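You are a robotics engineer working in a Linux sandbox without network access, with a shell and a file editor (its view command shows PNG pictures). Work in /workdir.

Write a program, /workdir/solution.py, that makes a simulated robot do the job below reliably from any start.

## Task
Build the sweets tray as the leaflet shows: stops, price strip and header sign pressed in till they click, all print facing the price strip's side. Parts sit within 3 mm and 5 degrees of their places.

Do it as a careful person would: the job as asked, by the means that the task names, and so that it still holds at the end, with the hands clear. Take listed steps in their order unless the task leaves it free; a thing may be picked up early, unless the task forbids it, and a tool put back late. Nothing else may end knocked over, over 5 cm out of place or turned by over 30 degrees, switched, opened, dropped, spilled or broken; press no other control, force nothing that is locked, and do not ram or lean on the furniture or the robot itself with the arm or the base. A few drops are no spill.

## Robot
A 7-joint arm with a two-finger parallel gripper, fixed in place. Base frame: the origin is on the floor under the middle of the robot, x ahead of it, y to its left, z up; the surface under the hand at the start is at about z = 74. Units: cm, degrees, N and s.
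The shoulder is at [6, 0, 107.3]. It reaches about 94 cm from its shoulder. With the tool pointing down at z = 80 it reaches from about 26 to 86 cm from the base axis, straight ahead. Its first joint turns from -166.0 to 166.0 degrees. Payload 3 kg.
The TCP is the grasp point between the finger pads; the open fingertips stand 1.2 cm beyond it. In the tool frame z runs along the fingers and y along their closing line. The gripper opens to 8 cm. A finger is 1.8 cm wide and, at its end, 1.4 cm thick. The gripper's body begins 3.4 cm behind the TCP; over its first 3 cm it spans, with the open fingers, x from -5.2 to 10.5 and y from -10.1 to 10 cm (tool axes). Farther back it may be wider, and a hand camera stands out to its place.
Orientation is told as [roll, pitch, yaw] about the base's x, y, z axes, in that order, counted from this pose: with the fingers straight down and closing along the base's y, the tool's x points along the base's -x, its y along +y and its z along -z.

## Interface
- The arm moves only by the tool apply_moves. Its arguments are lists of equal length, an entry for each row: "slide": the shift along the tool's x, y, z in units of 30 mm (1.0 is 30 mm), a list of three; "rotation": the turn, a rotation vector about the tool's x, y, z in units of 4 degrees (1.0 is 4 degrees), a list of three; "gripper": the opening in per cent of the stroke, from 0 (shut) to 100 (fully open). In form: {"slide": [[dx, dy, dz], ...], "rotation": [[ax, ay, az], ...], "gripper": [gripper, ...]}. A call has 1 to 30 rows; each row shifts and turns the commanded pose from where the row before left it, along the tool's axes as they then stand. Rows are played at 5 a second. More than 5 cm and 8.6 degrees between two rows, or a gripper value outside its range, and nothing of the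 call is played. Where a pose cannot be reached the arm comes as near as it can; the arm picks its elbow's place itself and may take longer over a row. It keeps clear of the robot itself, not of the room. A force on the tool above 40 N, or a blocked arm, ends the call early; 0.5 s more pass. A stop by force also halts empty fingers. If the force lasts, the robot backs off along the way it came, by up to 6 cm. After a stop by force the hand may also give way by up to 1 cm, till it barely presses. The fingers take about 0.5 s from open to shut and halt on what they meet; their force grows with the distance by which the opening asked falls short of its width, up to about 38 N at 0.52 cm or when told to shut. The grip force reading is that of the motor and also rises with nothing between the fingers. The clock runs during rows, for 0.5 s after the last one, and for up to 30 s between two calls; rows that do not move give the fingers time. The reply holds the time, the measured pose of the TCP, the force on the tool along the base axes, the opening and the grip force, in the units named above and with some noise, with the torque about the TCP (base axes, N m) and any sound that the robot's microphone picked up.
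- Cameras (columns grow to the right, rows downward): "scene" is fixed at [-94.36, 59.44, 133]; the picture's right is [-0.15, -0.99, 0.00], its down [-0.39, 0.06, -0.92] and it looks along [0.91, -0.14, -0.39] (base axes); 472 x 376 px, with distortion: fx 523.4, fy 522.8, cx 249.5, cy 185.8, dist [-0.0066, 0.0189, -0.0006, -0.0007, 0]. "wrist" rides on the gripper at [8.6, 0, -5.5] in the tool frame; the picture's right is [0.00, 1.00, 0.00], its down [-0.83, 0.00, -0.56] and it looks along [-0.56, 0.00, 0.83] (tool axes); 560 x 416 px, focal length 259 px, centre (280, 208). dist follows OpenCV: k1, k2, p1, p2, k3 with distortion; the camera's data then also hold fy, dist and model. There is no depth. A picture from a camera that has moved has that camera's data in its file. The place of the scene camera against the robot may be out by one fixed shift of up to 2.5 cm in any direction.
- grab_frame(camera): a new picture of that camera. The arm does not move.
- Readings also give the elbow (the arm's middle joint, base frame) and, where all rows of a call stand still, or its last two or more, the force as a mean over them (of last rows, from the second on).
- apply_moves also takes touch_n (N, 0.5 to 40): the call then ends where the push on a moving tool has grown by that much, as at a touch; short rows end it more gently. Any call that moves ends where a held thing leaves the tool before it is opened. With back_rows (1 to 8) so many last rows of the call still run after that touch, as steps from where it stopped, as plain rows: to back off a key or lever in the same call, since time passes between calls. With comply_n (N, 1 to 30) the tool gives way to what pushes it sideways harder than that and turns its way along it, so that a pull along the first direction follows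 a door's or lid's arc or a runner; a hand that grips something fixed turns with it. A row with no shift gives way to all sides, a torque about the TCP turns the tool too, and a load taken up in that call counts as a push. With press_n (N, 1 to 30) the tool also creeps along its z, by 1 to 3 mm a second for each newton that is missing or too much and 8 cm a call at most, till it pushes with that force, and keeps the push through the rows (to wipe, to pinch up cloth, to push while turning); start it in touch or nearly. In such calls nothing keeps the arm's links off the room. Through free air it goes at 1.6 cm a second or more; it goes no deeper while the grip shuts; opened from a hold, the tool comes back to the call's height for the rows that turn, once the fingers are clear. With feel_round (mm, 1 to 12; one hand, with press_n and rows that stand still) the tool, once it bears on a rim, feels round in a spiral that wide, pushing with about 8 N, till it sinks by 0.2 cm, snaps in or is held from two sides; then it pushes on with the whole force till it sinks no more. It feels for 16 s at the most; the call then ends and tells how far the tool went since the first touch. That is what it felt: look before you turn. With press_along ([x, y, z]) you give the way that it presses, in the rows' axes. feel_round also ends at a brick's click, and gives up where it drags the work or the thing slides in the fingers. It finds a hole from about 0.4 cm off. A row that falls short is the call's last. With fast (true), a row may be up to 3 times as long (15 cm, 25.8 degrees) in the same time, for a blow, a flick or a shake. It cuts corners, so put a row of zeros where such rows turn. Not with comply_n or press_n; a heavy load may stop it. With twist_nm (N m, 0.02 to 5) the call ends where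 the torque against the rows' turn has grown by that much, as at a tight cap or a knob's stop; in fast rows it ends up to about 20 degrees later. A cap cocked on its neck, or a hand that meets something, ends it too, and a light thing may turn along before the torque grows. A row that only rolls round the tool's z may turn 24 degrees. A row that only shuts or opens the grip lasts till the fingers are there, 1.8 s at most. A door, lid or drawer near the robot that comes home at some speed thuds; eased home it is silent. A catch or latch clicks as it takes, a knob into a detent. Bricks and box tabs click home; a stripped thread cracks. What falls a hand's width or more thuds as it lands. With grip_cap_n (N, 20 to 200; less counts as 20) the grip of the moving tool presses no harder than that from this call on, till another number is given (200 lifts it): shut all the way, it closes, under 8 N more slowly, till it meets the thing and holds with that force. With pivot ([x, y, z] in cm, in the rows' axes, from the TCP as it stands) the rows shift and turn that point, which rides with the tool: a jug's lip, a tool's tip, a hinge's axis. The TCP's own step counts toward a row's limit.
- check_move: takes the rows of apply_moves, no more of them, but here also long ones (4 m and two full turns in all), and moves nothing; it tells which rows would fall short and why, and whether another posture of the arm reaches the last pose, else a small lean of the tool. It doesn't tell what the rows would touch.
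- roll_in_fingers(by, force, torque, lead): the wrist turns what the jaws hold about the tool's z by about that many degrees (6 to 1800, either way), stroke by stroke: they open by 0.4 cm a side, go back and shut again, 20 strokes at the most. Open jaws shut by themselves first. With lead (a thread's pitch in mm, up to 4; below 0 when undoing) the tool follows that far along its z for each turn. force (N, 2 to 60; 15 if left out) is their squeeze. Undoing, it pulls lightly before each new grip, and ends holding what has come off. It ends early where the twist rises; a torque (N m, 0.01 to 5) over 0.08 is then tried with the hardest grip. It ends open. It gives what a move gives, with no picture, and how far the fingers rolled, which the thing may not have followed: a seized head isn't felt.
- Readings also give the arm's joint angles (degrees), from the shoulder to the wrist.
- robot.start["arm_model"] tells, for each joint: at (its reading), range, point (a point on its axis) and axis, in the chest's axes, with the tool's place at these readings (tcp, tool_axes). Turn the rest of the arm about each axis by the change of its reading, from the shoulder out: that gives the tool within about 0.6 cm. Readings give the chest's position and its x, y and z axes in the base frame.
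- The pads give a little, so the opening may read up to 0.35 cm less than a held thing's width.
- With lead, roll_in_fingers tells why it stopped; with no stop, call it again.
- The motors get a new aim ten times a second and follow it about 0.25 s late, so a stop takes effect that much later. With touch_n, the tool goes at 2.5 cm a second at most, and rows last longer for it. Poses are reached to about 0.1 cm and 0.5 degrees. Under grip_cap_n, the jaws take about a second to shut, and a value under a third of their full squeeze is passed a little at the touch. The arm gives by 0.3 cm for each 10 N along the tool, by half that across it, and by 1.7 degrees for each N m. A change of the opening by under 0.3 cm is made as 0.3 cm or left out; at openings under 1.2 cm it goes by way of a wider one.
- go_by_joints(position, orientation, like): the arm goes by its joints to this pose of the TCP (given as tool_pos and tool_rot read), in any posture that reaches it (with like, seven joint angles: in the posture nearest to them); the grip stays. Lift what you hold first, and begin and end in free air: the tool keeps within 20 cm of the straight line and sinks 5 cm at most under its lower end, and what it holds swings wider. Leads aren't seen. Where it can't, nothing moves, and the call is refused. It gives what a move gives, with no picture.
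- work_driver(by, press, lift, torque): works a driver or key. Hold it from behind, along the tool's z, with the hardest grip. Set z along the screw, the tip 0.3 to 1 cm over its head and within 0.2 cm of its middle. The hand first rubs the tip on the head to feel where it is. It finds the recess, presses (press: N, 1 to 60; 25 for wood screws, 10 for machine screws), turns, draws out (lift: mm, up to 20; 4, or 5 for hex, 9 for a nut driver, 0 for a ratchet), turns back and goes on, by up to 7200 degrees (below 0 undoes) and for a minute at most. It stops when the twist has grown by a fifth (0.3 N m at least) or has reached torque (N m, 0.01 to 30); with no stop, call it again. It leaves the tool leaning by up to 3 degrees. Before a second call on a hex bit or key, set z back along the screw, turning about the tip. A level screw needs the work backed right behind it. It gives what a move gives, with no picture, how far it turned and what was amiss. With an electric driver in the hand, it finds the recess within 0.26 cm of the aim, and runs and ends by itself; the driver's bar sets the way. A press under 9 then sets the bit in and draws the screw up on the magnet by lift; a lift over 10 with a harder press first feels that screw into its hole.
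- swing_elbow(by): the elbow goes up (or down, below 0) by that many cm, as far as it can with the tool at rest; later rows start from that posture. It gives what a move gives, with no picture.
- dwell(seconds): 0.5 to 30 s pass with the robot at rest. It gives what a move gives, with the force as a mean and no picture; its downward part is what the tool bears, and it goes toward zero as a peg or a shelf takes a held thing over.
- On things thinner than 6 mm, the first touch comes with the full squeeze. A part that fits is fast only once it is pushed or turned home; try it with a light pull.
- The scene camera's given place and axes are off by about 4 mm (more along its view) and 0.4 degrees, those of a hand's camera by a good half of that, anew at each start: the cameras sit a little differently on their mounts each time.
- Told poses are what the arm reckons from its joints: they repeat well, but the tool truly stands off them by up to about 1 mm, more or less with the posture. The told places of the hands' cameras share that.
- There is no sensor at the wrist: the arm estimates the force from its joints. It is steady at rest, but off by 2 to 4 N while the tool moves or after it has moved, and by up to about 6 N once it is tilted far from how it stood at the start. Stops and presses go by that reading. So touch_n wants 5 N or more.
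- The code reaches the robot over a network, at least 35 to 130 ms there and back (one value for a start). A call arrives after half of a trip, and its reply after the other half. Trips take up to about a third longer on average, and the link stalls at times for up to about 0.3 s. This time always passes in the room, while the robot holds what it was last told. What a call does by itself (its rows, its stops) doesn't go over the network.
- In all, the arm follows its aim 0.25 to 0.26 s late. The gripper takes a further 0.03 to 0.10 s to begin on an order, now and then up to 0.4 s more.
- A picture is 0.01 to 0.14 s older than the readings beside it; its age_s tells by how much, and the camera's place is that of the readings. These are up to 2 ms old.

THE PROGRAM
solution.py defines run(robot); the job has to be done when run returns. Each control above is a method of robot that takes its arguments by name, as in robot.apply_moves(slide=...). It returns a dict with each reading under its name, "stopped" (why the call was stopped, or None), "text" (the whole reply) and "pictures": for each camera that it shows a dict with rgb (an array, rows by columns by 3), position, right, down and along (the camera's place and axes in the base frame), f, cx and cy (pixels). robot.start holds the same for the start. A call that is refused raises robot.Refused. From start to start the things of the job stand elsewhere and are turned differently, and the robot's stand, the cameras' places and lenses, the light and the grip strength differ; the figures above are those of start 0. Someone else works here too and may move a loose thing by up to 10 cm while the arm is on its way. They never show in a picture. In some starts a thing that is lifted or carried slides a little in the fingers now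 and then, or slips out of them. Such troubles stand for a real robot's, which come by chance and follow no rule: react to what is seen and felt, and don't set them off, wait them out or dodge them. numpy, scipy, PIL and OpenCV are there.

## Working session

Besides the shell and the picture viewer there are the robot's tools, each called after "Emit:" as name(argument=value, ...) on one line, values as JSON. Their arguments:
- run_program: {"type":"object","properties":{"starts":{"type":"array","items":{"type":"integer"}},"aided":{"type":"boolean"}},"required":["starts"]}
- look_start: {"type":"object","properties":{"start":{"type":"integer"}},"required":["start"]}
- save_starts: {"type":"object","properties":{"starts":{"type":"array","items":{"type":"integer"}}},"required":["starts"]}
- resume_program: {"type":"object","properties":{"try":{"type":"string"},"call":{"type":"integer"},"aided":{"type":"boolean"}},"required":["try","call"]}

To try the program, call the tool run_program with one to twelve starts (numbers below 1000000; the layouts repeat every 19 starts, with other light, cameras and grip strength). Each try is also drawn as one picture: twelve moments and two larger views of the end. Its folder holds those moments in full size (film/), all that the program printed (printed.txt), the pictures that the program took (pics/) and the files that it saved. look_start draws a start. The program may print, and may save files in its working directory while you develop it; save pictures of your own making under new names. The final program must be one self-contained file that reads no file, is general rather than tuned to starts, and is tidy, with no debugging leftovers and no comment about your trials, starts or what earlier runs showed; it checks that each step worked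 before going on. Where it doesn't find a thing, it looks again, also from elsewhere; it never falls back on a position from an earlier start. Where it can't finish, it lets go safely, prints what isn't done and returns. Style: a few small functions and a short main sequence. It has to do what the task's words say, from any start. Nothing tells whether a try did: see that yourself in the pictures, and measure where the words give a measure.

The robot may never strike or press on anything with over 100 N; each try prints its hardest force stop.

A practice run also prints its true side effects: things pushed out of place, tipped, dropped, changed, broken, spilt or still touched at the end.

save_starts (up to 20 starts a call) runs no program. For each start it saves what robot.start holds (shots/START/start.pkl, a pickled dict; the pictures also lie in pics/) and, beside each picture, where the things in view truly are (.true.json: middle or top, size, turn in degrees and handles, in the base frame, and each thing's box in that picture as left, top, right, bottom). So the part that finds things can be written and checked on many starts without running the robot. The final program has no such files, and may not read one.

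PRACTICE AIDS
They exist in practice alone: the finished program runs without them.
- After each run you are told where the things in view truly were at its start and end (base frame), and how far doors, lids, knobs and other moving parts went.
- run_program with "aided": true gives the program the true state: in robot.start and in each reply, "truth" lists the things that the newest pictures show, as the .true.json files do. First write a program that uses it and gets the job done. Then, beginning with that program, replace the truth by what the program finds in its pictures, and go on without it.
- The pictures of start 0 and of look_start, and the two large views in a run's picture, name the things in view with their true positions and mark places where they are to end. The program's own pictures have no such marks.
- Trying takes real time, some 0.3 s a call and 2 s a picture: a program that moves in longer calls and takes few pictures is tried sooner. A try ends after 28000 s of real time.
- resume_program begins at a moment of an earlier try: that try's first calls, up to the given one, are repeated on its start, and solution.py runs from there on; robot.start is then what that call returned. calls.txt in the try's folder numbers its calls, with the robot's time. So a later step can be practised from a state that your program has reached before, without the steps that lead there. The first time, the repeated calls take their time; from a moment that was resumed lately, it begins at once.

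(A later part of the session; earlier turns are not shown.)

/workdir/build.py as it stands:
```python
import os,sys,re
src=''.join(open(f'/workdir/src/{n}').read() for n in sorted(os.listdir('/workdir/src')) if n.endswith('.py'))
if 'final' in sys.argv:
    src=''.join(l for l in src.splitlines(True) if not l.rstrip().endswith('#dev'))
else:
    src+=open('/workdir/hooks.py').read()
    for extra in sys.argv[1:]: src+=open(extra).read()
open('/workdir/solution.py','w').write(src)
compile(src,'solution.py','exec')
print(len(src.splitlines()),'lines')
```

```bash
cd /workdir && python build.py final && awk 'length>120' solution.py | wc -l && grep -nE "log\(|#dev|truth|open\(|pickle|imwrite" solution.py; sed -n 1,430p solution.py
```

```text
1852 lines
0
451:    logs = np.log(image.clip(0) + 8)
1288:    def open(self, places):
1319:        places = self.open(PLACES) if self.base not in self.lost else []
1849:        print(f"Stopped: {fault}. Not set in: {[place[0] for place in bench.open(PLACES)]}.",
"""Builds the sweets tray: finds each part with the hand camera, plans a grip and sets it in.

Lengths are in cm and angles in degrees. A pose is a 4 x 4 matrix. A part's own frame has its
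origin under its middle, z up and, once it is on the tray, -y towards the price strip.
"""
import collections
import contextlib
import functools
import itertools

import cv2
import numpy as np
from scipy.spatial import ConvexHull
from scipy.spatial.transform import Rotation

TABLE = 74.0
X, Y, Z = np.eye(3)


class Trouble(Exception):
    """A step did not work."""


class OutOfReach(Trouble):
    """The hand cannot get to a pose."""


# What a failed step raises; a picture that makes no sense can also break off a fit.
FAULTS = (Trouble, ValueError, LookupError, RuntimeError, cv2.error)


# ---------------------------------------------------------------- poses and convex solids

def shift(*offset):
    pose = np.eye(4)
    pose[:3, 3] = np.hstack(offset)
    return pose


def turn(axis, degrees=1.0):
    pose = np.eye(4)
    pose[:3, :3] = Rotation.from_rotvec(np.multiply(axis, degrees), degrees=True).as_matrix()
    return pose


def inv(pose):
    return np.linalg.inv(pose)


def apply(pose, points):
    return points @ pose[:3, :3].T + pose[:3, 3]


def unit(vectors):
    return vectors / (np.linalg.norm(vectors, axis=-1, keepdims=True) + 1e-12)


def rotvec(poses):
    return Rotation.from_matrix(poses[..., :3, :3]).as_rotvec(degrees=True)


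def about(point, motion):
    """The motion with its origin moved to a point."""
    return shift(point) @ motion @ shift(-point)


def apart(a, b):
    """Distance and angle between two poses."""
    return np.linalg.norm(a[:3, 3] - b[:3, 3]), np.linalg.norm(rotvec(inv(a) @ b))


def box(xs, ys, zs):
    return np.array(list(itertools.product(xs, ys, zs)), float)


def block(width, depth, z0, z1, x=0.0, y=0.0):
    return box((x - width / 2, x + width / 2), (y - depth / 2, y + depth / 2), (z0, z1))


def foot(width, depth, z0, z1, chamfer=0.22):
    """A block whose lower edges are chamfered."""
    return np.r_[block(width, depth, z0 + chamfer, z1),
                 block(width - 2 * chamfer, depth - 2 * chamfer, z0, z0)[::2]]


def panel(width, thickness, z0, z1, radius):
    """An upright plate with rounded top corners."""
    arc = [(width / 2 - radius * (1 - np.cos(a)), z1 - radius * (1 - np.sin(a)))
           for a in np.radians([0, 30, 60, 90])]
    return np.array([[side * x, face * thickness / 2, z] for x, z in arc + [(width / 2, z0)]
                     for side in (-1, 1) for face in (-1, 1)])


def disc(radius, x, y, z, corners=10):
    angle = np.arange(corners) * 2 * np.pi / corners
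    return np.c_[x + radius * np.cos(angle), y + radius * np.sin(angle), np.full(corners, z)]


def planes_of(corners):
    planes = ConvexHull(corners).equations
    return planes[np.unique(planes.round(4) + 0.0, axis=0, return_index=True)[1]]


def outside(planes, points):
    """How far each point lies outside a convex solid (below zero: inside)."""
    return (points @ planes[:, :3].T + planes[:, 3]).max(-1)


def edges_of(corners, planes):
    """The edges of a convex solid, each with its ends and the normals of its two faces."""
    on = np.abs(corners @ planes[:, :3].T + planes[:, 3]) < 1e-5
    for i, j in itertools.combinations(range(len(planes)), 2):
        shared = corners[on[:, i] & on[:, j]]
        if len(shared) > 1:
            along = shared @ np.cross(planes[i, :3], planes[j, :3])
            yield shared[along.argmin()], shared[along.argmax()], planes[i, :3], planes[j, :3]


def spread(a, b, step):
    count = max(1, round(np.linalg.norm(b - a) / step))
    return a + (b - a) * ((np.arange(count) + 0.5) / count)[:, None]


def skin_of(corners, step):
    """Points all over a convex solid's faces, and their normals."""
    hull, random = ConvexHull(corners), np.random.default_rng(0)
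    triangles = corners[hull.simplices]
    areas = np.linalg.norm(np.cross(*(triangles[:, 1:] - triangles[:, :1]).swapaxes(0, 1)), axis=1) / 2
    count = int(areas.sum() / step ** 2) + 1
    which = np.searchsorted(areas.cumsum(), (np.arange(count) + 0.5) / count * areas.sum())
    weights = random.dirichlet([1, 1, 1], count)
    return np.einsum("nk,nkd->nd", weights, triangles[which]), hull.equations[which, :3]


class Shape:
    """A union of convex solids, with outlines (corners, normal) of holes and prints on its faces."""

    def __init__(self, solids, outlines=(), step=0.35):
        self.solids, self.corners = solids, np.concatenate(solids)
        self.planes = [planes_of(solid) for solid in solids]
        self.low, self.high = self.corners.min(0), self.corners.max(0)
        self.middle, self.radius = (self.low + self.high) / 2, np.linalg.norm(self.high - self.low) / 2
        lines = [edge for solid, planes in zip(solids, self.planes) for edge in edges_of(solid, planes)]
        lines += [(a, b, normal, normal) for corners, normal in outlines
                  for a, b in zip(corners, np.roll(corners, 1, 0))]
        self.edges = self.bare_edges(np.array([(point, unit(b - a), m, n) for a, b, m, n in lines
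                                               for point in spread(a, b, step)]))
        skin, normals = map(np.concatenate, zip(*[skin_of(solid, step * 1.3) for solid in solids]))
        bare = self.distance(skin + 0.02 * normals) > 0
        self.skin, self.normals = skin[bare], normals[bare]
        self.cloud = np.r_[self.corners, self.edges[:, 0], self.skin[::3]]
        self.printed = np.zeros(len(self.skin), bool)
        for corners, _ in outlines:
            self.printed |= ((self.skin > corners.min(0) - 0.01) & (self.skin < corners.max(0) + 0.01)).all(1)

    def bare_edges(self, edges):
        """Leaves out the edge samples along which two solids join flush."""
        point, _, m, n = edges.swapaxes(0, 1)
        cosine = (m * n).sum(1, keepdims=True)
        probes = (0.02 * m - 0.03 * (n - cosine * m), 0.02 * n - 0.03 * (m - cosine * n), 0.02 * (m + n))
        return edges[np.all([self.distance(point + probe) > 1e-6 for probe in probes], 0)]

    def distance(self, points):
        return np.min([outside(planes, points) for planes in self.planes], 0)

    def rests(self):
        """The poses in which it can stand or lie on z = 0, upright first."""
        hulls = [ConvexHull(solid) for solid in self.solids]
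        centre = np.average([hull.points.mean(0) for hull in hulls], 0, [hull.volume for hull in hulls])
        planes, poses = planes_of(self.corners), []
        for plane in planes[np.argsort(planes[:, 2])]:
            pose = np.eye(4)
            pose[:3, :3] = Rotation.align_vectors([-Z], [plane[:3]])[0].as_matrix()
            pose = shift(0, 0, -plane[3]) @ pose
            corners, above = apply(pose, self.corners), apply(pose, centre)
            stand = ConvexHull(corners[corners[:, 2] < 1e-3, :2]).equations
            if -(stand @ np.r_[above[:2], 1]).max() > 0.035 * above[2]:
                poses.append(shift(-apply(pose, self.middle)[:2], 0) @ pose)
        return poses

    def entry(self, eye, rays, limit=np.inf):
        """After how many lengths of each ray from the eye it meets this shape, all in the shape's frame."""
        reach = np.clip(rays @ (self.middle - eye) / (rays * rays).sum(1), 0, limit)
        near = np.linalg.norm(eye + rays * reach[:, None] - self.middle, axis=1) < self.radius
        entry = np.full(len(rays), np.inf)
        for planes in self.planes if near.any() else ():
            slope = planes[:, :3] @ rays[near].T + 1e-12
            cut = -(planes[:, :3] @ eye + planes[:, 3])[:, None] / slope
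            first, last = np.where(slope < 0, cut, 0).max(0), np.where(slope > 0, cut, np.inf).min(0)
            entry[near] = np.minimum(entry[near], np.where(first < last, first, np.inf))
        return entry


# ---------------------------------------------------------------- the parts

LANES, WALLS, DECK = (-7.0, 0.0, 7.0), (-10.5, -3.5, 3.5, 10.5), 1.78
PIN_X, STRIP_Y, WIDE_Y, NARROW_Y, LANE_Y, STOP_Y, HEADER_Y = 11.9, -9.6, -6.15, 5.9, 0.4, -7.15, 9.1


def toothed(ys, floor, top, gaps):
    """A length of rail with gaps (middle, width) cut across it."""
    xs = sorted([-12.8, 12.8] + [x + side * width / 2 for x, width in gaps for side in (-1, 1)])
    return [box((-12.8, 12.8), ys, (0, floor))] + [box(xs[i:i + 2], ys, (floor, top))
                                                   for i in range(0, len(xs), 2)]


def notched(y0, y1):
    return toothed((y0, y1), 0.72, 1.58, [(x, 2.5) for x in LANES] + [(x, 0.7) for x in WALLS])


def slotted(y0, y1, y, width, floor, top):
    walls = [box((-12.8, 12.8), ys, (0, top)) for ys in ((y0, y - 0.65), (y + 0.65, y1))]
    return walls + toothed((y - 0.65, y + 0.65), floor, top, [(x, width) for x in LANES])


def holes(y, top):
    return [(disc(0.35, x, y, z), normal) for x in (-PIN_X, PIN_X) for z, normal in ((top, Z), (0, -Z))]


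def label(width, y, z0, z1):
    return [(box((-width / 2, width / 2), [y], (z0, z1))[[0, 1, 3, 2]], -Y)]


def base_shape():
    socket = [block(13.0, 0.45, DECK, DECK + 1.2, 0, HEADER_Y + y) for y in (-1.475, 1.475)]
    socket += [block(0.45, 2.5, DECK, DECK + 1.2, x, HEADER_Y) for x in (-6.275, 6.275)]
    pins = [np.concatenate([disc(r, x, y, DECK + z, 8) for r, z in ((0.3, 0), (0.3, 1.0), (0.13, 1.3))])
            for x in (-PIN_X, PIN_X) for y in (STRIP_Y, WIDE_Y + 1.05, NARROW_Y)]
    return Shape([block(26.94, 21.94, 0.33, DECK - 0.02)] + socket + pins, step=0.5)


def pusher_shape():
    coil = np.concatenate([disc(0.9, 4.36, 2.7, x, 12)[:, [2, 0, 1]] for x in (-0.8, 0.8)])
    band = box((-0.62, 0.62), (-5.82, 2.7), [1.7])[[0, 1, 3, 2]]
    return Shape([foot(2.2, 8.9, 0, 0.87, 0.11), foot(2.4, 12.8, 0.87, 1.7, 0.15),
                  block(3.94, 0.52, 1.7, 5.76, 0, 3.0), coil], [(band, Z)])


SHAPES = {
    "base": base_shape(),
    "wide rail": Shape(notched(0.05, 2.05) + slotted(-2.05, 0.05, -1.0, 5.1, 0.5, 1.58), holes(1.05, 1.58)),
    "narrow rail": Shape(notched(-1.0, 1.0), holes(0, 1.58)),
    "pusher": pusher_shape(),
    "divider": Shape([foot(2.0, 8.9, 0, 0.8), foot(0.6, 12.8, 0.8, 1.8, 0.2),
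                      panel(12.8, 0.3, 1.8, 6.18, 1.1)[:, [1, 0, 2]]]),
    "stop": Shape([foot(5.0, 1.2, 0, 1.4), panel(5.0, 0.33, 1.4, 4.6, 0.76)], step=0.25),
    "strip": Shape(slotted(-1.1, 1.1, 0, 4.7, 0.8, 1.78), holes(0, 1.78)),
    "tag": Shape([foot(4.6, 1.2, 0, 3.6)], label(4.14, -0.6, 0.95, 3.46), step=0.25),
    "header": Shape([foot(12, 2.4, 0, 1.4), block(11.95, 0.42, 1.4, 10.47)], label(11.25, -0.21, 5.85, 10.12)),
    "leaflet": Shape([apply(turn(X, -29), block(42.4, 0.3, 0.2, 32.4)), block(42.2, 18.6, 0, 0.3, 0, 9.5)], step=1.0),
    "carton": Shape([block(20, 14, 0, 9.7, 0, 7)], label(19.6, 0, 7.0, 9.5), step=0.8),
}


# ---------------------------------------------------------------- pictures

FINGER = Shape([np.r_[box((-1.0, 1.0), (0.0, 1.5), (-0.6, 1.3)), box((-1.2, 1.2), (0.0, 2.8), (-2.0, -3.6))]])


class Thing:
    """A part on the table, in the hand or on the tray. The base carries riders, each in its seat."""

    def __init__(self, name, pose=None):
        self.name, self.kind, self.pose = name, "tag" if name.endswith("tag") else name, pose
        self.shape, self.riders, self.seated, self.clicked = SHAPES[self.kind], {}, None, False
        self.slides = 0

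    @property
    def group(self):
        return [self, *self.riders]

    def put(self, pose):
        self.pose = pose
        for rider, seat in self.riders.items():
            rider.pose = pose @ seat

    @property
    def middle(self):
        return apply(self.pose, self.shape.middle)


class View:
    """A picture of the hand camera. mount corrects the camera's told place; wood is the tint of the table."""

    mount, wood = np.eye(4), None

    def __init__(self, picture, tool, opening):
        self.image = cv2.GaussianBlur(picture["rgb"].astype(np.float32), (0, 0), 0.6)
        self.focal, self.centre = picture["f"], np.array([picture["cx"], picture["cy"]]) - 0.5
        self.told = shift(picture["position"])
        self.told[:3, :3] = Rotation.from_matrix(np.c_[picture["right"], picture["down"], picture["along"]]).as_matrix()
        self.hand = [(FINGER, tool @ turn(Z, angle) @ shift(0, opening / 2, 0)) for angle in (0, 180)]

    @property
    def pose(self):
        return self.told @ self.mount

    def paints(self):
        return sort_paints(self.image, self.wood)

    def project(self, points):
        local = apply(inv(self.pose), points)
        return local[..., :2] / np.maximum(local[..., 2:], 1e-3) * self.focal + self.centre

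    def frames(self, pixels, border=4):
        return ((pixels > border) & (pixels < np.array(self.image.shape[1::-1]) - 1 - border)).all(-1)

    def cast(self, rays, things, limit=np.inf):
        """After how many lengths of each ray from the lens it meets each finger and each of the things."""
        return np.array([shape.entry((self.pose[:3, 3] - pose[:3, 3]) @ pose[:3, :3], rays @ pose[:3, :3], limit)
                         for shape, pose in self.hand + [(t.shape, t.pose) for t in things]])

    def sees(self, points, things):
        """Which points lie in the picture and are not hidden."""
        seen = self.frames(self.project(points))
        if seen.any():
            seen[seen] = self.cast(points[seen] - self.pose[:3, 3], things, 1).min(0) > 1
        return seen

    def depths(self, things):
        """The depth of each finger and each of the things at every other pixel."""
        pixels = np.dstack(np.indices(self.image.shape[:2])[::-1, ::2, ::2])
        rays = np.dstack([(pixels - self.centre) / self.focal, np.ones(pixels.shape[:2])]) @ self.pose[:3, :3].T
        return self.cast(rays.reshape(-1, 3), things).reshape(-1, *rays.shape[:2])

    def covered(self, things, hand=False):
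        """A mask of what these things, and perhaps the hand, cover in the picture."""
        mask = np.zeros(self.image.shape[:2], np.uint8)
        for shape, pose in [(t.shape, t.pose) for t in things] + self.hand * hand:
            for solid in shape.solids:
                points = apply(pose, solid)
                depth = apply(inv(self.pose), points)[:, 2:] - 1
                front = depth[:, 0] > 0
                if front.any():
                    a, b, da, db = points[front, None], points[~front], depth[front, None], depth[~front]
                    points = np.r_[points[front], (a + (b - a) * da / (da - db)).reshape(-1, 3)]
                    cv2.fillConvexPoly(mask, cv2.convexHull(self.project(points).round().astype(np.int32)), 1)
        return cv2.dilate(mask, np.ones((3, 3))) > 0

    def edges(self, thing, scene):
        """Indices of the thing's edge samples that show as lines."""
        point, _, m, n = thing.shape.edges.swapaxes(0, 1)
        ray = apply(inv(thing.pose), self.pose[:3, 3]) - point
        front = np.array([(ray * m).sum(1), (ray * n).sum(1)]) > 0
        cosine = (m * n).sum(1)
        index = np.flatnonzero((front[0] != front[1]) | (front[0] & ((cosine < 0.3) | (cosine > 0.999))))
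        return index[self.sees(apply(thing.pose, (point + 0.02 * (m + n))[index]), {thing, *scene})]

    def faces(self, thing, scene):
        """The points of the thing's skin that show, and their indices."""
        skin, normals = thing.shape.skin, thing.shape.normals
        facing = (unit(apply(inv(thing.pose), self.pose[:3, 3]) - skin) * normals).sum(1) > 0.2
        points = apply(thing.pose, (skin + 0.02 * normals)[facing])
        seen = self.sees(points, {thing, *scene})
        return points[seen], np.flatnonzero(facing)[seen]

    def measure(self, thing, index, reach):
        """Looks across edge samples for the nearest line, within reach cm.

        Gives the points, how each moves across its edge in the picture, how far off the line is, and its contrast.
        """
        points = apply(thing.pose, thing.shape.edges[index, 0])
        along = thing.shape.edges[index, 1] @ thing.pose[:3, :3].T
        pixels = self.project(points)
        tangent = unit(self.project(points + 0.01 * along) - pixels)
        across = tangent[:, ::-1] * [-1, 1]
        slope = 100 * np.stack([((self.project(points + 0.01 * axis) - pixels) * across).sum(1)
                                for axis in (X, Y, Z)], 1)
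        window = np.clip(reach * np.linalg.norm(slope, axis=1, keepdims=True), 1.5, 14)
        steps = np.arange(-np.ceil(window.max()) - 1, np.ceil(window.max()) + 1.1, 0.5)
        profile = sum(sample(self.image, (pixels + k * tangent)[:, None] + steps[:, None] * across[:, None],
                             cv2.INTER_CUBIC) for k in (-1, 0, 1)) / 3
        grain = np.sqrt(profile[:, 1:-1].mean(2).clip(0) / 100 + 0.2)
        contrast = np.linalg.norm(profile[:, 2:] - profile[:, :-2], axis=2) / grain
        before, here, after, steps = contrast[:, :-2], contrast[:, 1:-1], contrast[:, 2:], steps[2:-2]
        peaks = here * (here >= after) * (here > before) * (np.abs(steps) <= window)
        best = np.arange(len(points)), (peaks.clip(None, 30) * np.exp(-1.4 * (steps / window) ** 2)).argmax(1)
        fine = (before - after)[best] / np.minimum((before - 2 * here + after)[best], -1e-6) / 4
        return points, slope, steps[best[1]] + fine.clip(-0.5, 0.5), peaks[best]


def sample(image, pixels, mode=cv2.INTER_LINEAR):
    return cv2.remap(image, pixels.astype(np.float32), None, mode, borderMode=cv2.BORDER_REPLICATE)


# How far a thing may give in a fit: along x, y, z (cm) and about them (degrees).
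ON_TABLE = (1, 1, 0.01, 0.05, 0.05, 30)
NUDGED = (0.25, 0.25, 0.05, 0.1, 0.1, 3)
UNTURNED = (0.1, 0.1, 0.05, 0.05, 0.05, 0.01)
IN_HAND = (0.06, 0.04, 0.06, 0.3, 0.7, 0.3)
SLIPPED = (0.3, 0.04, 0.3, 0.3, 2.5, 0.3)
FREE = (0.5, 0.5, 0.5, 10, 10, 10)
ON_MOUNT = (0.5, 0.5, 0.5, 1, 1, 1)
# How far from an edge its line is looked for, round by round (cm).
REACHES = np.array([0.7, 0.5, 0.35, 0.25, 0.2, 0.15])


def align(things, views, scene, give, reaches=REACHES, frame=None, calibrate=False):
    """Moves the things (and, to calibrate, the camera on its mount) till their edges lie on the pictures' lines.

    They give along and about the axes of the frame, or else about their middles.
    """
    frames = [shift(thing.middle) if frame is None else frame for thing in things]
    gives = np.array([give] * len(things) + [ON_MOUNT if calibrate else [1e-6] * 6])
    prior = np.diag(np.c_[gives[:, :3], np.radians(gives[:, 3:])].ravel() ** -2)
    moved = np.zeros(gives.size)
    for count, reach in enumerate(reaches):
        if count % 3 == 0:
            shown = [(k, part, view, view.edges(part, scene + thing.group))
                     for k, thing in enumerate(things) for part in thing.group for view in views]
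        normal, pull = prior.copy(), -prior @ moved
        for k, part, view, index in shown:
            if len(index) > 3:
                points, slope, offset, contrast = view.measure(part, index, reach)
                rows = np.hstack([sign * motion @ axes[:3, :3] for sign, axes in ((1, frames[k]), (-1, view.pose))
                                  for motion in (slope, np.cross(points - axes[:3, 3], slope))])
                scale = np.maximum(0.6, 0.5 * reach * np.linalg.norm(slope, axis=1))
                weights = (contrast / 15).clip(0, 1) ** 2 / (1 + (offset / scale) ** 2) / 4
                columns = np.r_[6 * k:6 * k + 6, -6:0]
                normal[np.ix_(columns, columns)] += (rows.T * weights) @ rows
                pull[columns] += (rows.T * weights) @ offset
        step = np.linalg.solve(normal, pull)
        moved += step
        changes = [shift(change[:3]) @ turn(np.degrees(change[3:])) for change in step.reshape(-1, 6)]
        for thing, axes, change in zip(things, frames, changes):
            thing.put(axes @ change @ inv(axes) @ thing.pose)
        View.mount = View.mount @ changes[-1]
```

```bash
cd /workdir && sed -n 430,800p solution.py
```

```text
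# ---------------------------------------------------------------- finding things

# Hues as (log red/green, log blue/green) against the table top, and the brightness bands of the greys.
HUES = [("wood", 0, 0), ("plain", -0.12, 0.22), ("blue", -0.35, 0.58), ("teal", -0.65, 0.27),
        ("green", -0.45, -0.14), ("green", -0.8, -0.28), ("yellow", 0.05, -0.5), ("yellow", 0.08, -1.2),
        ("orange", 0.32, -0.06), ("orange", 0.5, -0.45), ("orange", 0.68, -0.9), ("red", 0.7, 0.25),
        ("red", 1.2, 0.3), ("purple", 0.12, 0.8)]
GREYS = {"white": (-0.55, 9), "grey": (-1.1, 0.2), "black": (-9, -0.35)}
PAINTS = {"base": "white", "leaflet": "white", "header": "purple", "strip": "red", "narrow rail": "black",
          "wide rail": "grey", "pusher": "orange", "carton": "orange", "stop": "teal", "yellow tag": "yellow",
          "green tag": "green", "blue tag": "blue", "divider": "white"}
COUNTS = {"pusher": 3, "stop": 3, "divider": 4}
# Where a thing shows its paint, if not all over.
PATCHES = {"leaflet": Shape([block(42, 2, 0, 0.5, 0, 1.3)], step=0.8), "carton": Shape([block(20, 0.4, 7, 9.5)])}
CELL, CORNER, GRID = 0.5, np.array([-30.0, -90.0]), (300, 400)
POINTS = np.moveaxis(np.indices(GRID), 0, -1) * CELL + CORNER
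SIDES = np.float32(unit(np.random.default_rng(0).normal(size=(600, 3))))


def tints(image):
    logs = np.log(image.clip(0) + 8)
    return np.stack([logs[..., 0] - logs[..., 1], logs[..., 2] - logs[..., 1], logs.mean(-1)], -1)


def table_tint(views):
    """The tint of the wooden top, against which all colours are judged."""
    pixels, tint = np.concatenate([tints(view.image[::4, ::4]).reshape(-1, 3) for view in views]), [0.17, -0.3]
    for _ in range(4):
        tint = np.median(pixels[np.linalg.norm(pixels[:, :2] - tint[:2], axis=1) < 0.1], 0)
    return tint


def sort_paints(image, wood):
    """A mask of the picture for each paint."""
    red, blue, light = np.moveaxis(tints(image) - wood, -1, 0)
    nearest = np.argmin([(red - a) ** 2 + (blue - b) ** 2 for _, a, b in HUES], 0)
    masks = {name: np.isin(nearest, [k for k, hue in enumerate(HUES) if hue[0] == name]) for name, _, _ in HUES}
    # In dim light a white face takes on much of the table's hue.
    pale = masks["wood"] & (0.88 * blue - 0.48 * red > 0.118 + 0.11 * light.clip(-0.45))
    masks["plain"], masks["wood"] = masks["plain"] | pale, masks["wood"] & ~pale
    masks.update({name: masks["plain"] & (light > low) & (light < high) for name, (low, high) in GREYS.items()})
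    masks["black"] |= masks["wood"] & (light < -0.9)
    masks["any"] = masks["black"] | ~masks["wood"]
    return masks


def cells_of(points):
    index = ((points[..., :2] - CORNER) / CELL).round().astype(int).clip(0, np.array(GRID) - 1)
    return index[..., 0], index[..., 1]


def explained(view, paint, known):
    """A mask of the picture where the hand or a known thing may account for that paint."""
    return view.covered([t for t in known if paint in (PAINTS[t.name], "any", *GREYS)], hand=True)


def votes(views, paint, known, heights):
    """For each cell over the table, the share of the pictures in which it lies before that paint."""
    tally = np.zeros((len(heights), *GRID, 2), np.float32)
    for view in views:
        taken = explained(view, paint, known)
        hit = view.paints[paint] & ~taken
        counts = np.dstack([hit, hit | ~(taken | view.covered(known))]).astype(np.float32)
        lens = np.c_[[view.focal, 0, 0], [0, view.focal, 0], np.r_[view.centre, 1]] @ inv(view.pose)[:3]
        for layer, height in zip(tally, heights):
            plane = np.array([[0, CELL, CORNER[0]], [CELL, 0, CORNER[1]], [0, 0, TABLE + height], [0, 0, 1]])
            layer += cv2.warpPerspective(counts, lens @ plane, GRID[::-1],
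                                         flags=cv2.INTER_LINEAR | cv2.WARP_INVERSE_MAP)
    return tally[..., 0] / (tally[..., 1] + 0.4)


def table_top(views):
    """A mask of the cells that lie on the table."""
    wood = cv2.morphologyEx((votes(views, "wood", [], [0])[0] > 0.55).astype(np.uint8), cv2.MORPH_OPEN, np.ones((7, 7)))
    outlines = cv2.findContours(wood, cv2.RETR_EXTERNAL, cv2.CHAIN_APPROX_SIMPLE)[0]
    corners = np.concatenate([outline for outline in outlines if cv2.contourArea(outline) > 600])
    return cv2.fillConvexPoly(np.zeros(GRID, np.uint8), cv2.convexHull(corners), 1) > 0


def stencil(shape, rest):
    """Points of a resting shape that should show its paint, points round it that should not, and their weights.

    The points round it lie below the table: they are looked up in a last layer, the least vote of each column.
    """
    random = np.random.default_rng(0)
    point, _, m, n = shape.edges.swapaxes(0, 1)
    inner = np.r_[point - 0.2 * unit(m + n), (shape.skin - 0.15 * shape.normals)[~shape.printed][::4]]
    inner = random.choice(apply(rest, inner[shape.distance(inner) < 0]), 160)
    wide = (apply(rest, shape.corners)[:, None] * [1, 1, 0] + disc(1.0, 0, 0, -CELL, 8)).reshape(-1, 3)
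    ring = wide[ConvexHull(wide[:, :2]).vertices]
    outer = np.concatenate([spread(a, b, 0.3) for a, b in zip(ring, np.roll(ring, 1, 0))])
    return np.r_[inner, random.choice(outer, 100)], np.repeat([1 / 160, -0.7 / 100], [160, 100])


def rate(volume, points, weights, cells, yaws):
    """How well the stencil matches at each yaw in each of the cells."""
    layer = np.floor(points[:, 2] / CELL).astype(int) % len(volume)
    scores = []
    for yaw in yaws:
        x, y = (apply(turn(Z, yaw), points)[:, :2] / CELL).round().astype(int).T
        index = (cells @ [GRID[1], 1])[:, None] + (layer * GRID[0] + x) * GRID[1] + y
        scores.append(volume.take(index, mode="clip") @ weights)
    return np.array(scores)


def peaks(volume, shape, rest):
    """The likeliest places of a resting shape in the votes, as (score, pose), each up to four ways round."""
    points, weights = stencil(shape, rest)
    stride = 1 if shape.radius < 15 else 2
    cells = np.argwhere(cv2.dilate(volume[:-1].max(0), np.ones((3, 3)))[::stride, ::stride] > 0.4) * stride
    rough, found = rate(volume, points[::2], weights[::2], cells, range(0, 360, 9)).max(0), []
    for _ in range(4):
        if len(cells) and rough.max() > 0.2:
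            best = cells[rough.argmax()]
            rough[np.linalg.norm(cells - best, axis=1) < 8] = 0
            near, yaws = best + box(range(-5, 6), range(-5, 6), [0])[:, :2].astype(int), np.arange(0, 360, 2)
            scores = rate(volume, points, weights, near, yaws)
            left = scores.max(1)
            while left.max() > 0.75 * scores.max() > 0:
                k = left.argmax()
                spot = CORNER + CELL * near[scores[k].argmax()]
                found.append((left[k], shift(spot, TABLE) @ turn(Z, yaws[k]) @ rest))
                left[np.abs((yaws - yaws[k] + 180) % 360 - 180) < 70] = -1
    return found


def resting_guesses(thing, views, known, area):
    """Likely poses of a thing that stands on the table or, if it is a stop, lies there."""
    patch = PATCHES.get(thing.name, thing.shape)
    rests = [np.eye(4)] + [rest for rest in patch.rests if thing.kind == "stop" and rest[2, 1] > 0.9]
    heights = np.arange(CELL / 2, patch.high[2] + 1, CELL)
    volume = votes(views, "any" if thing.riders else PAINTS[thing.name], known, heights)
    volume = np.concatenate([volume * area, volume.min(0, keepdims=True)])
    found = sorted((peak for rest in rests for peak in peaks(volume, patch, rest)), key=lambda peak: -peak[0])
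    return [pose for score, pose in found[:24] if score > 0.75 * found[0][0]]


def passes_for(other, paint):
    """Whether a known thing may look as if it had that paint."""
    pair = {PAINTS[other.name], paint}
    return len(pair) == 1 or pair in ({"white", "grey"}, {"grey", "black"}) and other.name != "base"


def strange_lines(view, known):
    """The lines in a picture that are no edges of known things, blurred, each as a vector at twice its angle."""
    found = cv2.Canny(view.image.astype(np.uint8), 22, 40, L2gradient=True) > 0
    own = np.zeros(found.shape, np.uint8)
    for thing in known:
        points = apply(thing.pose, thing.shape.edges[view.edges(thing, known), 0])
        own[tuple(view.project(points).round().astype(int).T[::-1])] = 1
    slope = sum(cv2.Sobel(view.image, cv2.CV_32F, *order) * part for order, part in (((0, 1), 1), ((1, 0), -1j)))
    lines = (slope ** 2).sum(-1)
    lines = unit(np.dstack([lines.real, lines.imag])) * (found & (cv2.dilate(own, np.ones((5, 5))) == 0))[..., None]
    return sum(width * cv2.GaussianBlur(lines, (0, 0), width) for width in (1.5, 4))


class Clues:
    """What a picture shows that the known things do not account for: a paint, and lines."""

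    def __init__(self, view, paint, known):
        depths = view.depths(known)
        alike = np.array([True, True] + [passes_for(other, paint) for other in known])
        taken = cv2.dilate((alike[depths.argmin(0)] & (depths.min(0) < np.inf)).astype(np.uint8), np.ones((3, 3)))
        shown = cv2.blur(view.paints[paint].astype(np.float32), (3, 3))[::2, ::2]
        maps = np.dstack([shown * (2 - taken) - 1, strange_lines(view, known)[::2, ::2], depths.min(0) + 0.3])
        self.maps = np.pad(maps, ((1, 1), (1, 1), (0, 0))).astype(np.float32)
        self.eye, self.focal, self.centre = (np.float32(value) for value in (view.pose, view.focal, view.centre))

    def read(self, points):
        """Where the points lie in the picture; and if they are not hidden, the paint (-1 to 1) and the line there."""
        local = (points - self.eye[:3, 3]) @ self.eye[:3, :3]
        pixels = (local[..., :2] / local[..., 2:].clip(1) * self.focal + self.centre) / 2 + 1.5
        values = self.maps[tuple(pixels[..., 1 - k].astype(int).clip(0, self.maps.shape[k] - 1) for k in (0, 1))]
        values *= local[..., 2:] < values[..., 3:]
        return pixels[..., 0] + 1j * pixels[..., 1], values[..., 0], values[..., 1] + 1j * values[..., 2]


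@functools.cache
def probes(shape):
    """Points about a shape's middle, on its skin and in pairs along its edges, and how each shows from the SIDES."""
    random = np.random.default_rng(0)
    index = random.choice(np.flatnonzero(~shape.printed), 70)
    point, along, m, n = random.choice(shape.edges, 90).swapaxes(0, 1)
    skin, point = shape.skin[index] + 0.02 * shape.normals[index], point + 0.02 * (m + n)
    bare_skin, bare_edges = (np.array([shape.entry(eye, points - eye, 1) > 1 for eye in shape.middle + 30 * SIDES])
                             for points in (skin, point))
    fronts = (SIDES @ m.T > 0).astype(int) + (SIDES @ n.T > 0)
    return ([np.float32(points - shape.middle) for points in (skin, point, point + 0.2 * along)],
            bare_skin * (SIDES @ shape.normals[index].T).clip(0),
            bare_edges & ((fronts == 1) | (fronts == 2) & ((m * n).sum(1) < 0.3)))


def accounted(shape, clues, turns, middles):
    """For many turns and middles of a shape, how much of the paint and of the lines each accounts for."""
    (points, faces, edges), axes, middles = probes(shape), np.float32(turns.as_matrix()), np.float32(middles)
    skin, starts, ends = (some @ axes.swapaxes(1, 2) + middles[:, None] for some in points)
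    total = -len(clues) * (skin[..., 2] < TABLE - 0.2).sum(1).astype(float)
    for clue in clues:
        side = (np.einsum("nd,ndk->nk", clue.eye[:3, 3] - middles, axes) @ SIDES.T).argmax(1)
        (start, _, lines), end = clue.read(starts), clue.read(ends)[0]
        along = (lines * np.conj(end - start) ** 2).real / (np.abs(end - start) ** 2 + 0.05)
        total += (faces[side] * clue.read(skin)[1]).sum(1) + 1.5 * (edges[side] * along).sum(1)
    return total


def nimble(shape):
    """The turns about a shape's axes, in radians, that move its ends by some 3 cm."""
    return 6 / np.hypot(*(np.roll(shape.high - shape.low, k) for k in (1, 2)))


def scatter(shape, clues, area, hints, random, count=12000):
    """Random turns and middles: anyhow where the paint shows, and about the hints."""
    spots = np.c_[random.choice(POINTS[area], 30 * count), TABLE + 11 * random.random(30 * count) ** 1.5]
    weights = np.exp(24 * sum(clue.read(spots)[1] for clue in clues) / np.clip(len(clues), 4, 7))
    turns, middles = [random.normal(size=(count, 4))], [random.choice(spots, count, p=weights / weights.sum())]
    for hint in hints:
        twist, slip = random.normal(size=(2, count // len(hints), 3)) * random.random((2, count // len(hints), 3))
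        turns.append((Rotation.from_matrix(hint[:3, :3]) * Rotation.from_rotvec(twist * nimble(shape))).as_quat())
        middles.append(apply(hint, shape.middle) + slip * (3, 3, 2))
    return Rotation.from_quat(np.concatenate(turns)), np.concatenate(middles)


def tumbled_guesses(thing, views, known, area, hints):
    """Likely poses of a part that may lie anyhow: random ones, bred till they account for what the pictures show."""
    shape, random = thing.shape, np.random.default_rng(int(views[0].image.sum()))
    clues = [Clues(view, PAINTS[thing.name], known) for view in views]
    turns, middles = scatter(shape, clues, area, hints, random)
    best = np.argsort(-accounted(shape, clues, turns, middles))[:160]
    turns, middles = turns[best], middles[best]
    for scale in np.geomspace(1.5, 0.12, 14):
        parent = np.repeat(np.arange(len(middles)), 30)
        noise = random.normal(size=(len(parent), 6)) * (random.random((len(parent), 6)) < 0.5) * scale
        noise[::30] = 0
        middles = middles[parent] + turns[parent].apply(noise[:, :3])
        turns = turns[parent] * Rotation.from_rotvec(noise[:, 3:] * nimble(shape) / 3)
        scores = accounted(shape, clues, turns, middles).reshape(-1, 30)
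        best = (30 * np.arange(len(scores)) + scores.argmax(1))[np.argsort(-scores.max(1))[:int(0.88 * len(scores))]]
        turns, middles = turns[best], middles[best]
    poses = []
    for rotation, middle in zip(turns, middles):
        pose = shift(middle) @ turn(rotation.as_rotvec(degrees=True)) @ shift(-shape.middle)
        if all(np.greater(apart(pose, other), (0.8, 12)).any() for other in poses):
            poses.append(pose)
    return poses[:14]


def flips(shape, pose):
    """The pose turned half round each of the shape's axes."""
    return [pose @ about(shape.middle, turn(axis, 180)) for axis in (X, Y, Z)]


def evidence(thing, views, scene):
    """The shares of the thing's faces and edges that the pictures bear out; the share and count of exact edges.

    For the second share the edges are judged for each of the thing's axes apart, and the worst counts.
    """
    painted, exact, lines, scene = [[0]], [[0]], np.zeros((2, 3)), scene + thing.group
    for view, part in itertools.product(views, thing.group):
        index = view.edges(part, scene)
        points, faces = view.faces(part, scene)
        if len(index) > 3 and len(faces) > 3:
            column, row = view.project(points).round().astype(int).T
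            own, shaded = (view.paints[paint][row, column] for paint in (PAINTS[part.name], "black"))
            painted.append(np.where(shaded & ~own, 0.5, own != part.shape.printed[faces]))
            _, slope, offset, contrast = view.measure(part, index, 0.25)
            slack = np.maximum(0.8, 0.08 * np.linalg.norm(slope, axis=1))
            match, close = ((contrast / 10).clip(0, 1) * np.exp(-0.5 * (offset / width) ** 2) for width in (slack, 0.9))
            lines += np.array([match, np.ones(len(match))]) @ (unit(slope) @ thing.pose[:3, :3]) ** 2
            exact.append(close)
    by_axis = (lines[0] + lines[0].sum() / (lines[1].sum() + 1)) / (lines[1] + 1)
    return np.concatenate(painted).mean(), by_axis.min(), np.concatenate(exact).mean(), np.concatenate(exact).sum()


def stands_out(thing, views, scene):
    """The share of the pixels round the thing that are not of its paint."""
    rim = []
    for view in views:
        inner = cv2.dilate(view.covered(thing.group).astype(np.uint8), np.ones((3, 3)))
        ring = (cv2.dilate(inner, np.ones((7, 7))) > inner) & ~explained(view, PAINTS[thing.name], scene)
        rim.append(~view.paints[PAINTS[thing.name]][ring])
    return np.concatenate(rim + [[False, True]]).mean()


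def showing(thing, view, scene):
    """How well a picture shows the thing: the share of it in plain sight, less with distance."""
    share = np.mean([len(view.edges(part, scene)) / len(part.shape.edges) for part in thing.group[:3]])
    return share * 30 / max(20, np.linalg.norm(view.pose[:3, 3] - thing.middle))


Fit = collections.namedtuple("Fit", "score paint edges exact lines pose")


def fit(thing, pose, views, scene, give, reaches=REACHES, frame=None):
    """Tries the thing in a pose: aligns it to the pictures that show it best, and judges the outcome."""
    before = pose if thing.pose is None else thing.pose
    thing.put(pose)
    if len(views) > 5:
        views = sorted(views, key=lambda view: -showing(thing, view, scene))[:5]
    align([thing], views, scene, give, reaches, frame)
    paint, edges, *exact = evidence(thing, views, scene)
    outcome = Fit(paint + edges + stands_out(thing, views, scene), paint, edges, *exact, thing.pose)
    thing.put(before)
    return outcome


def best_of(fits):
    return max(fits, key=lambda outcome: outcome.score, default=None)


def borne_out(outcome):
    return outcome.paint + outcome.edges > 1.0 and outcome.edges > 0.45


def gap_to(things, shape, pose):
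    """How far a shape in this pose stays from the things (below zero: it reaches into one)."""
    return min([t.shape.distance(apply(inv(t.pose) @ pose, shape.cloud)).min() for t in things], default=99)


def gap_to_table(shape, pose):
    return apply(pose, shape.corners)[:, 2].min() - TABLE


def can_lie(shape, pose, known):
    """Whether a part can be in this pose: not inside a known thing, and not up on the leaflet like its pictures."""
    beside = {thing.name for thing in known if gap_to([thing], shape, pose) < 1.5}
    return gap_to(known, shape, pose) > -0.4 and (beside != {"leaflet"} or gap_to_table(shape, pose) < 0.4)


def right_side_up(shape, best, fits):
    """Of the fits at the best one's place, the one that shows most lines: a plain side fits wherever slots do."""
    alike = [f for f in fits if np.linalg.norm(apply(f.pose - best.pose, shape.middle)) < 0.4]
    return max(alike, key=lambda outcome: outcome.score + np.log1p(outcome.lines) / 4)


def settled(shape, pose):
    """The nearest pose in which the shape rests on the bare table."""
    rest = max(shape.rests, key=lambda rest: rest[2, :3] @ pose[2, :3])
    level = turn(Rotation.align_vectors([Z], [pose[:3, :3] @ rest[2, :3]])[0].as_rotvec(degrees=True))
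    pose = about(apply(pose, shape.middle), level) @ pose
    return shift(0, 0, -gap_to_table(shape, pose)) @ pose


def detect(thing, views, known, area, hints=None):
    """Looks in an area for the thing, apart from the known ones. Gives its best fit, or None.

    With hints, a list of poses that are worth a try, it may lie anyhow.
    """
    reaches = REACHES * (2.6 if thing.name in PATCHES or thing.riders else 1.3)
    fits = [fit(thing, pose, views, known, ON_TABLE, reaches) for pose in resting_guesses(thing, views, known, area)]
    if hints is not None:
        fits += [fit(thing, pose, views, known, NUDGED) for pose in hints]
        guesses = hints + tumbled_guesses(thing, views, known, area, hints)
        free = [fit(thing, pose, views, known, FREE) for pose in guesses]
        free = [fit(thing, f.pose, views, known, FREE) for f in sorted(free, key=lambda f: -f.score)[:5]]
        free += [fit(thing, pose, views, known, FREE) for pose in flips(thing.shape, best_of(free).pose)]
        for outcome in free:
            flat = settled(thing.shape, outcome.pose)
            if np.less(apart(flat, outcome.pose), (1.0, 15)).all():
                fits.append(fit(thing, flat, views, known, ON_TABLE))
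            if gap_to_table(thing.shape, outcome.pose) > -0.4:
                propped = gap_to(known, thing.shape, outcome.pose) < 0.6
                fits.append(outcome._replace(score=outcome.score - (0.1 if propped else 0.25)))
        fits = [outcome for outcome in fits if can_lie(thing.shape, outcome.pose, known)]
    fits = [f for f in fits if thing.name in PATCHES or f.paint > 0.55 and f.edges > 0.22]
    best = best_of(fits)
    if best and hints is not None:
        best = right_side_up(thing.shape, best, fits)
    return best
```

```bash
cd /workdir && python smoke.py 2>&1 | tail -5; cp solution.py old/final_038.py; md5sum solution.py
```

```text
smoke ok
6b7bf57bfa482409c3e620955d9e8af4  solution.py
```

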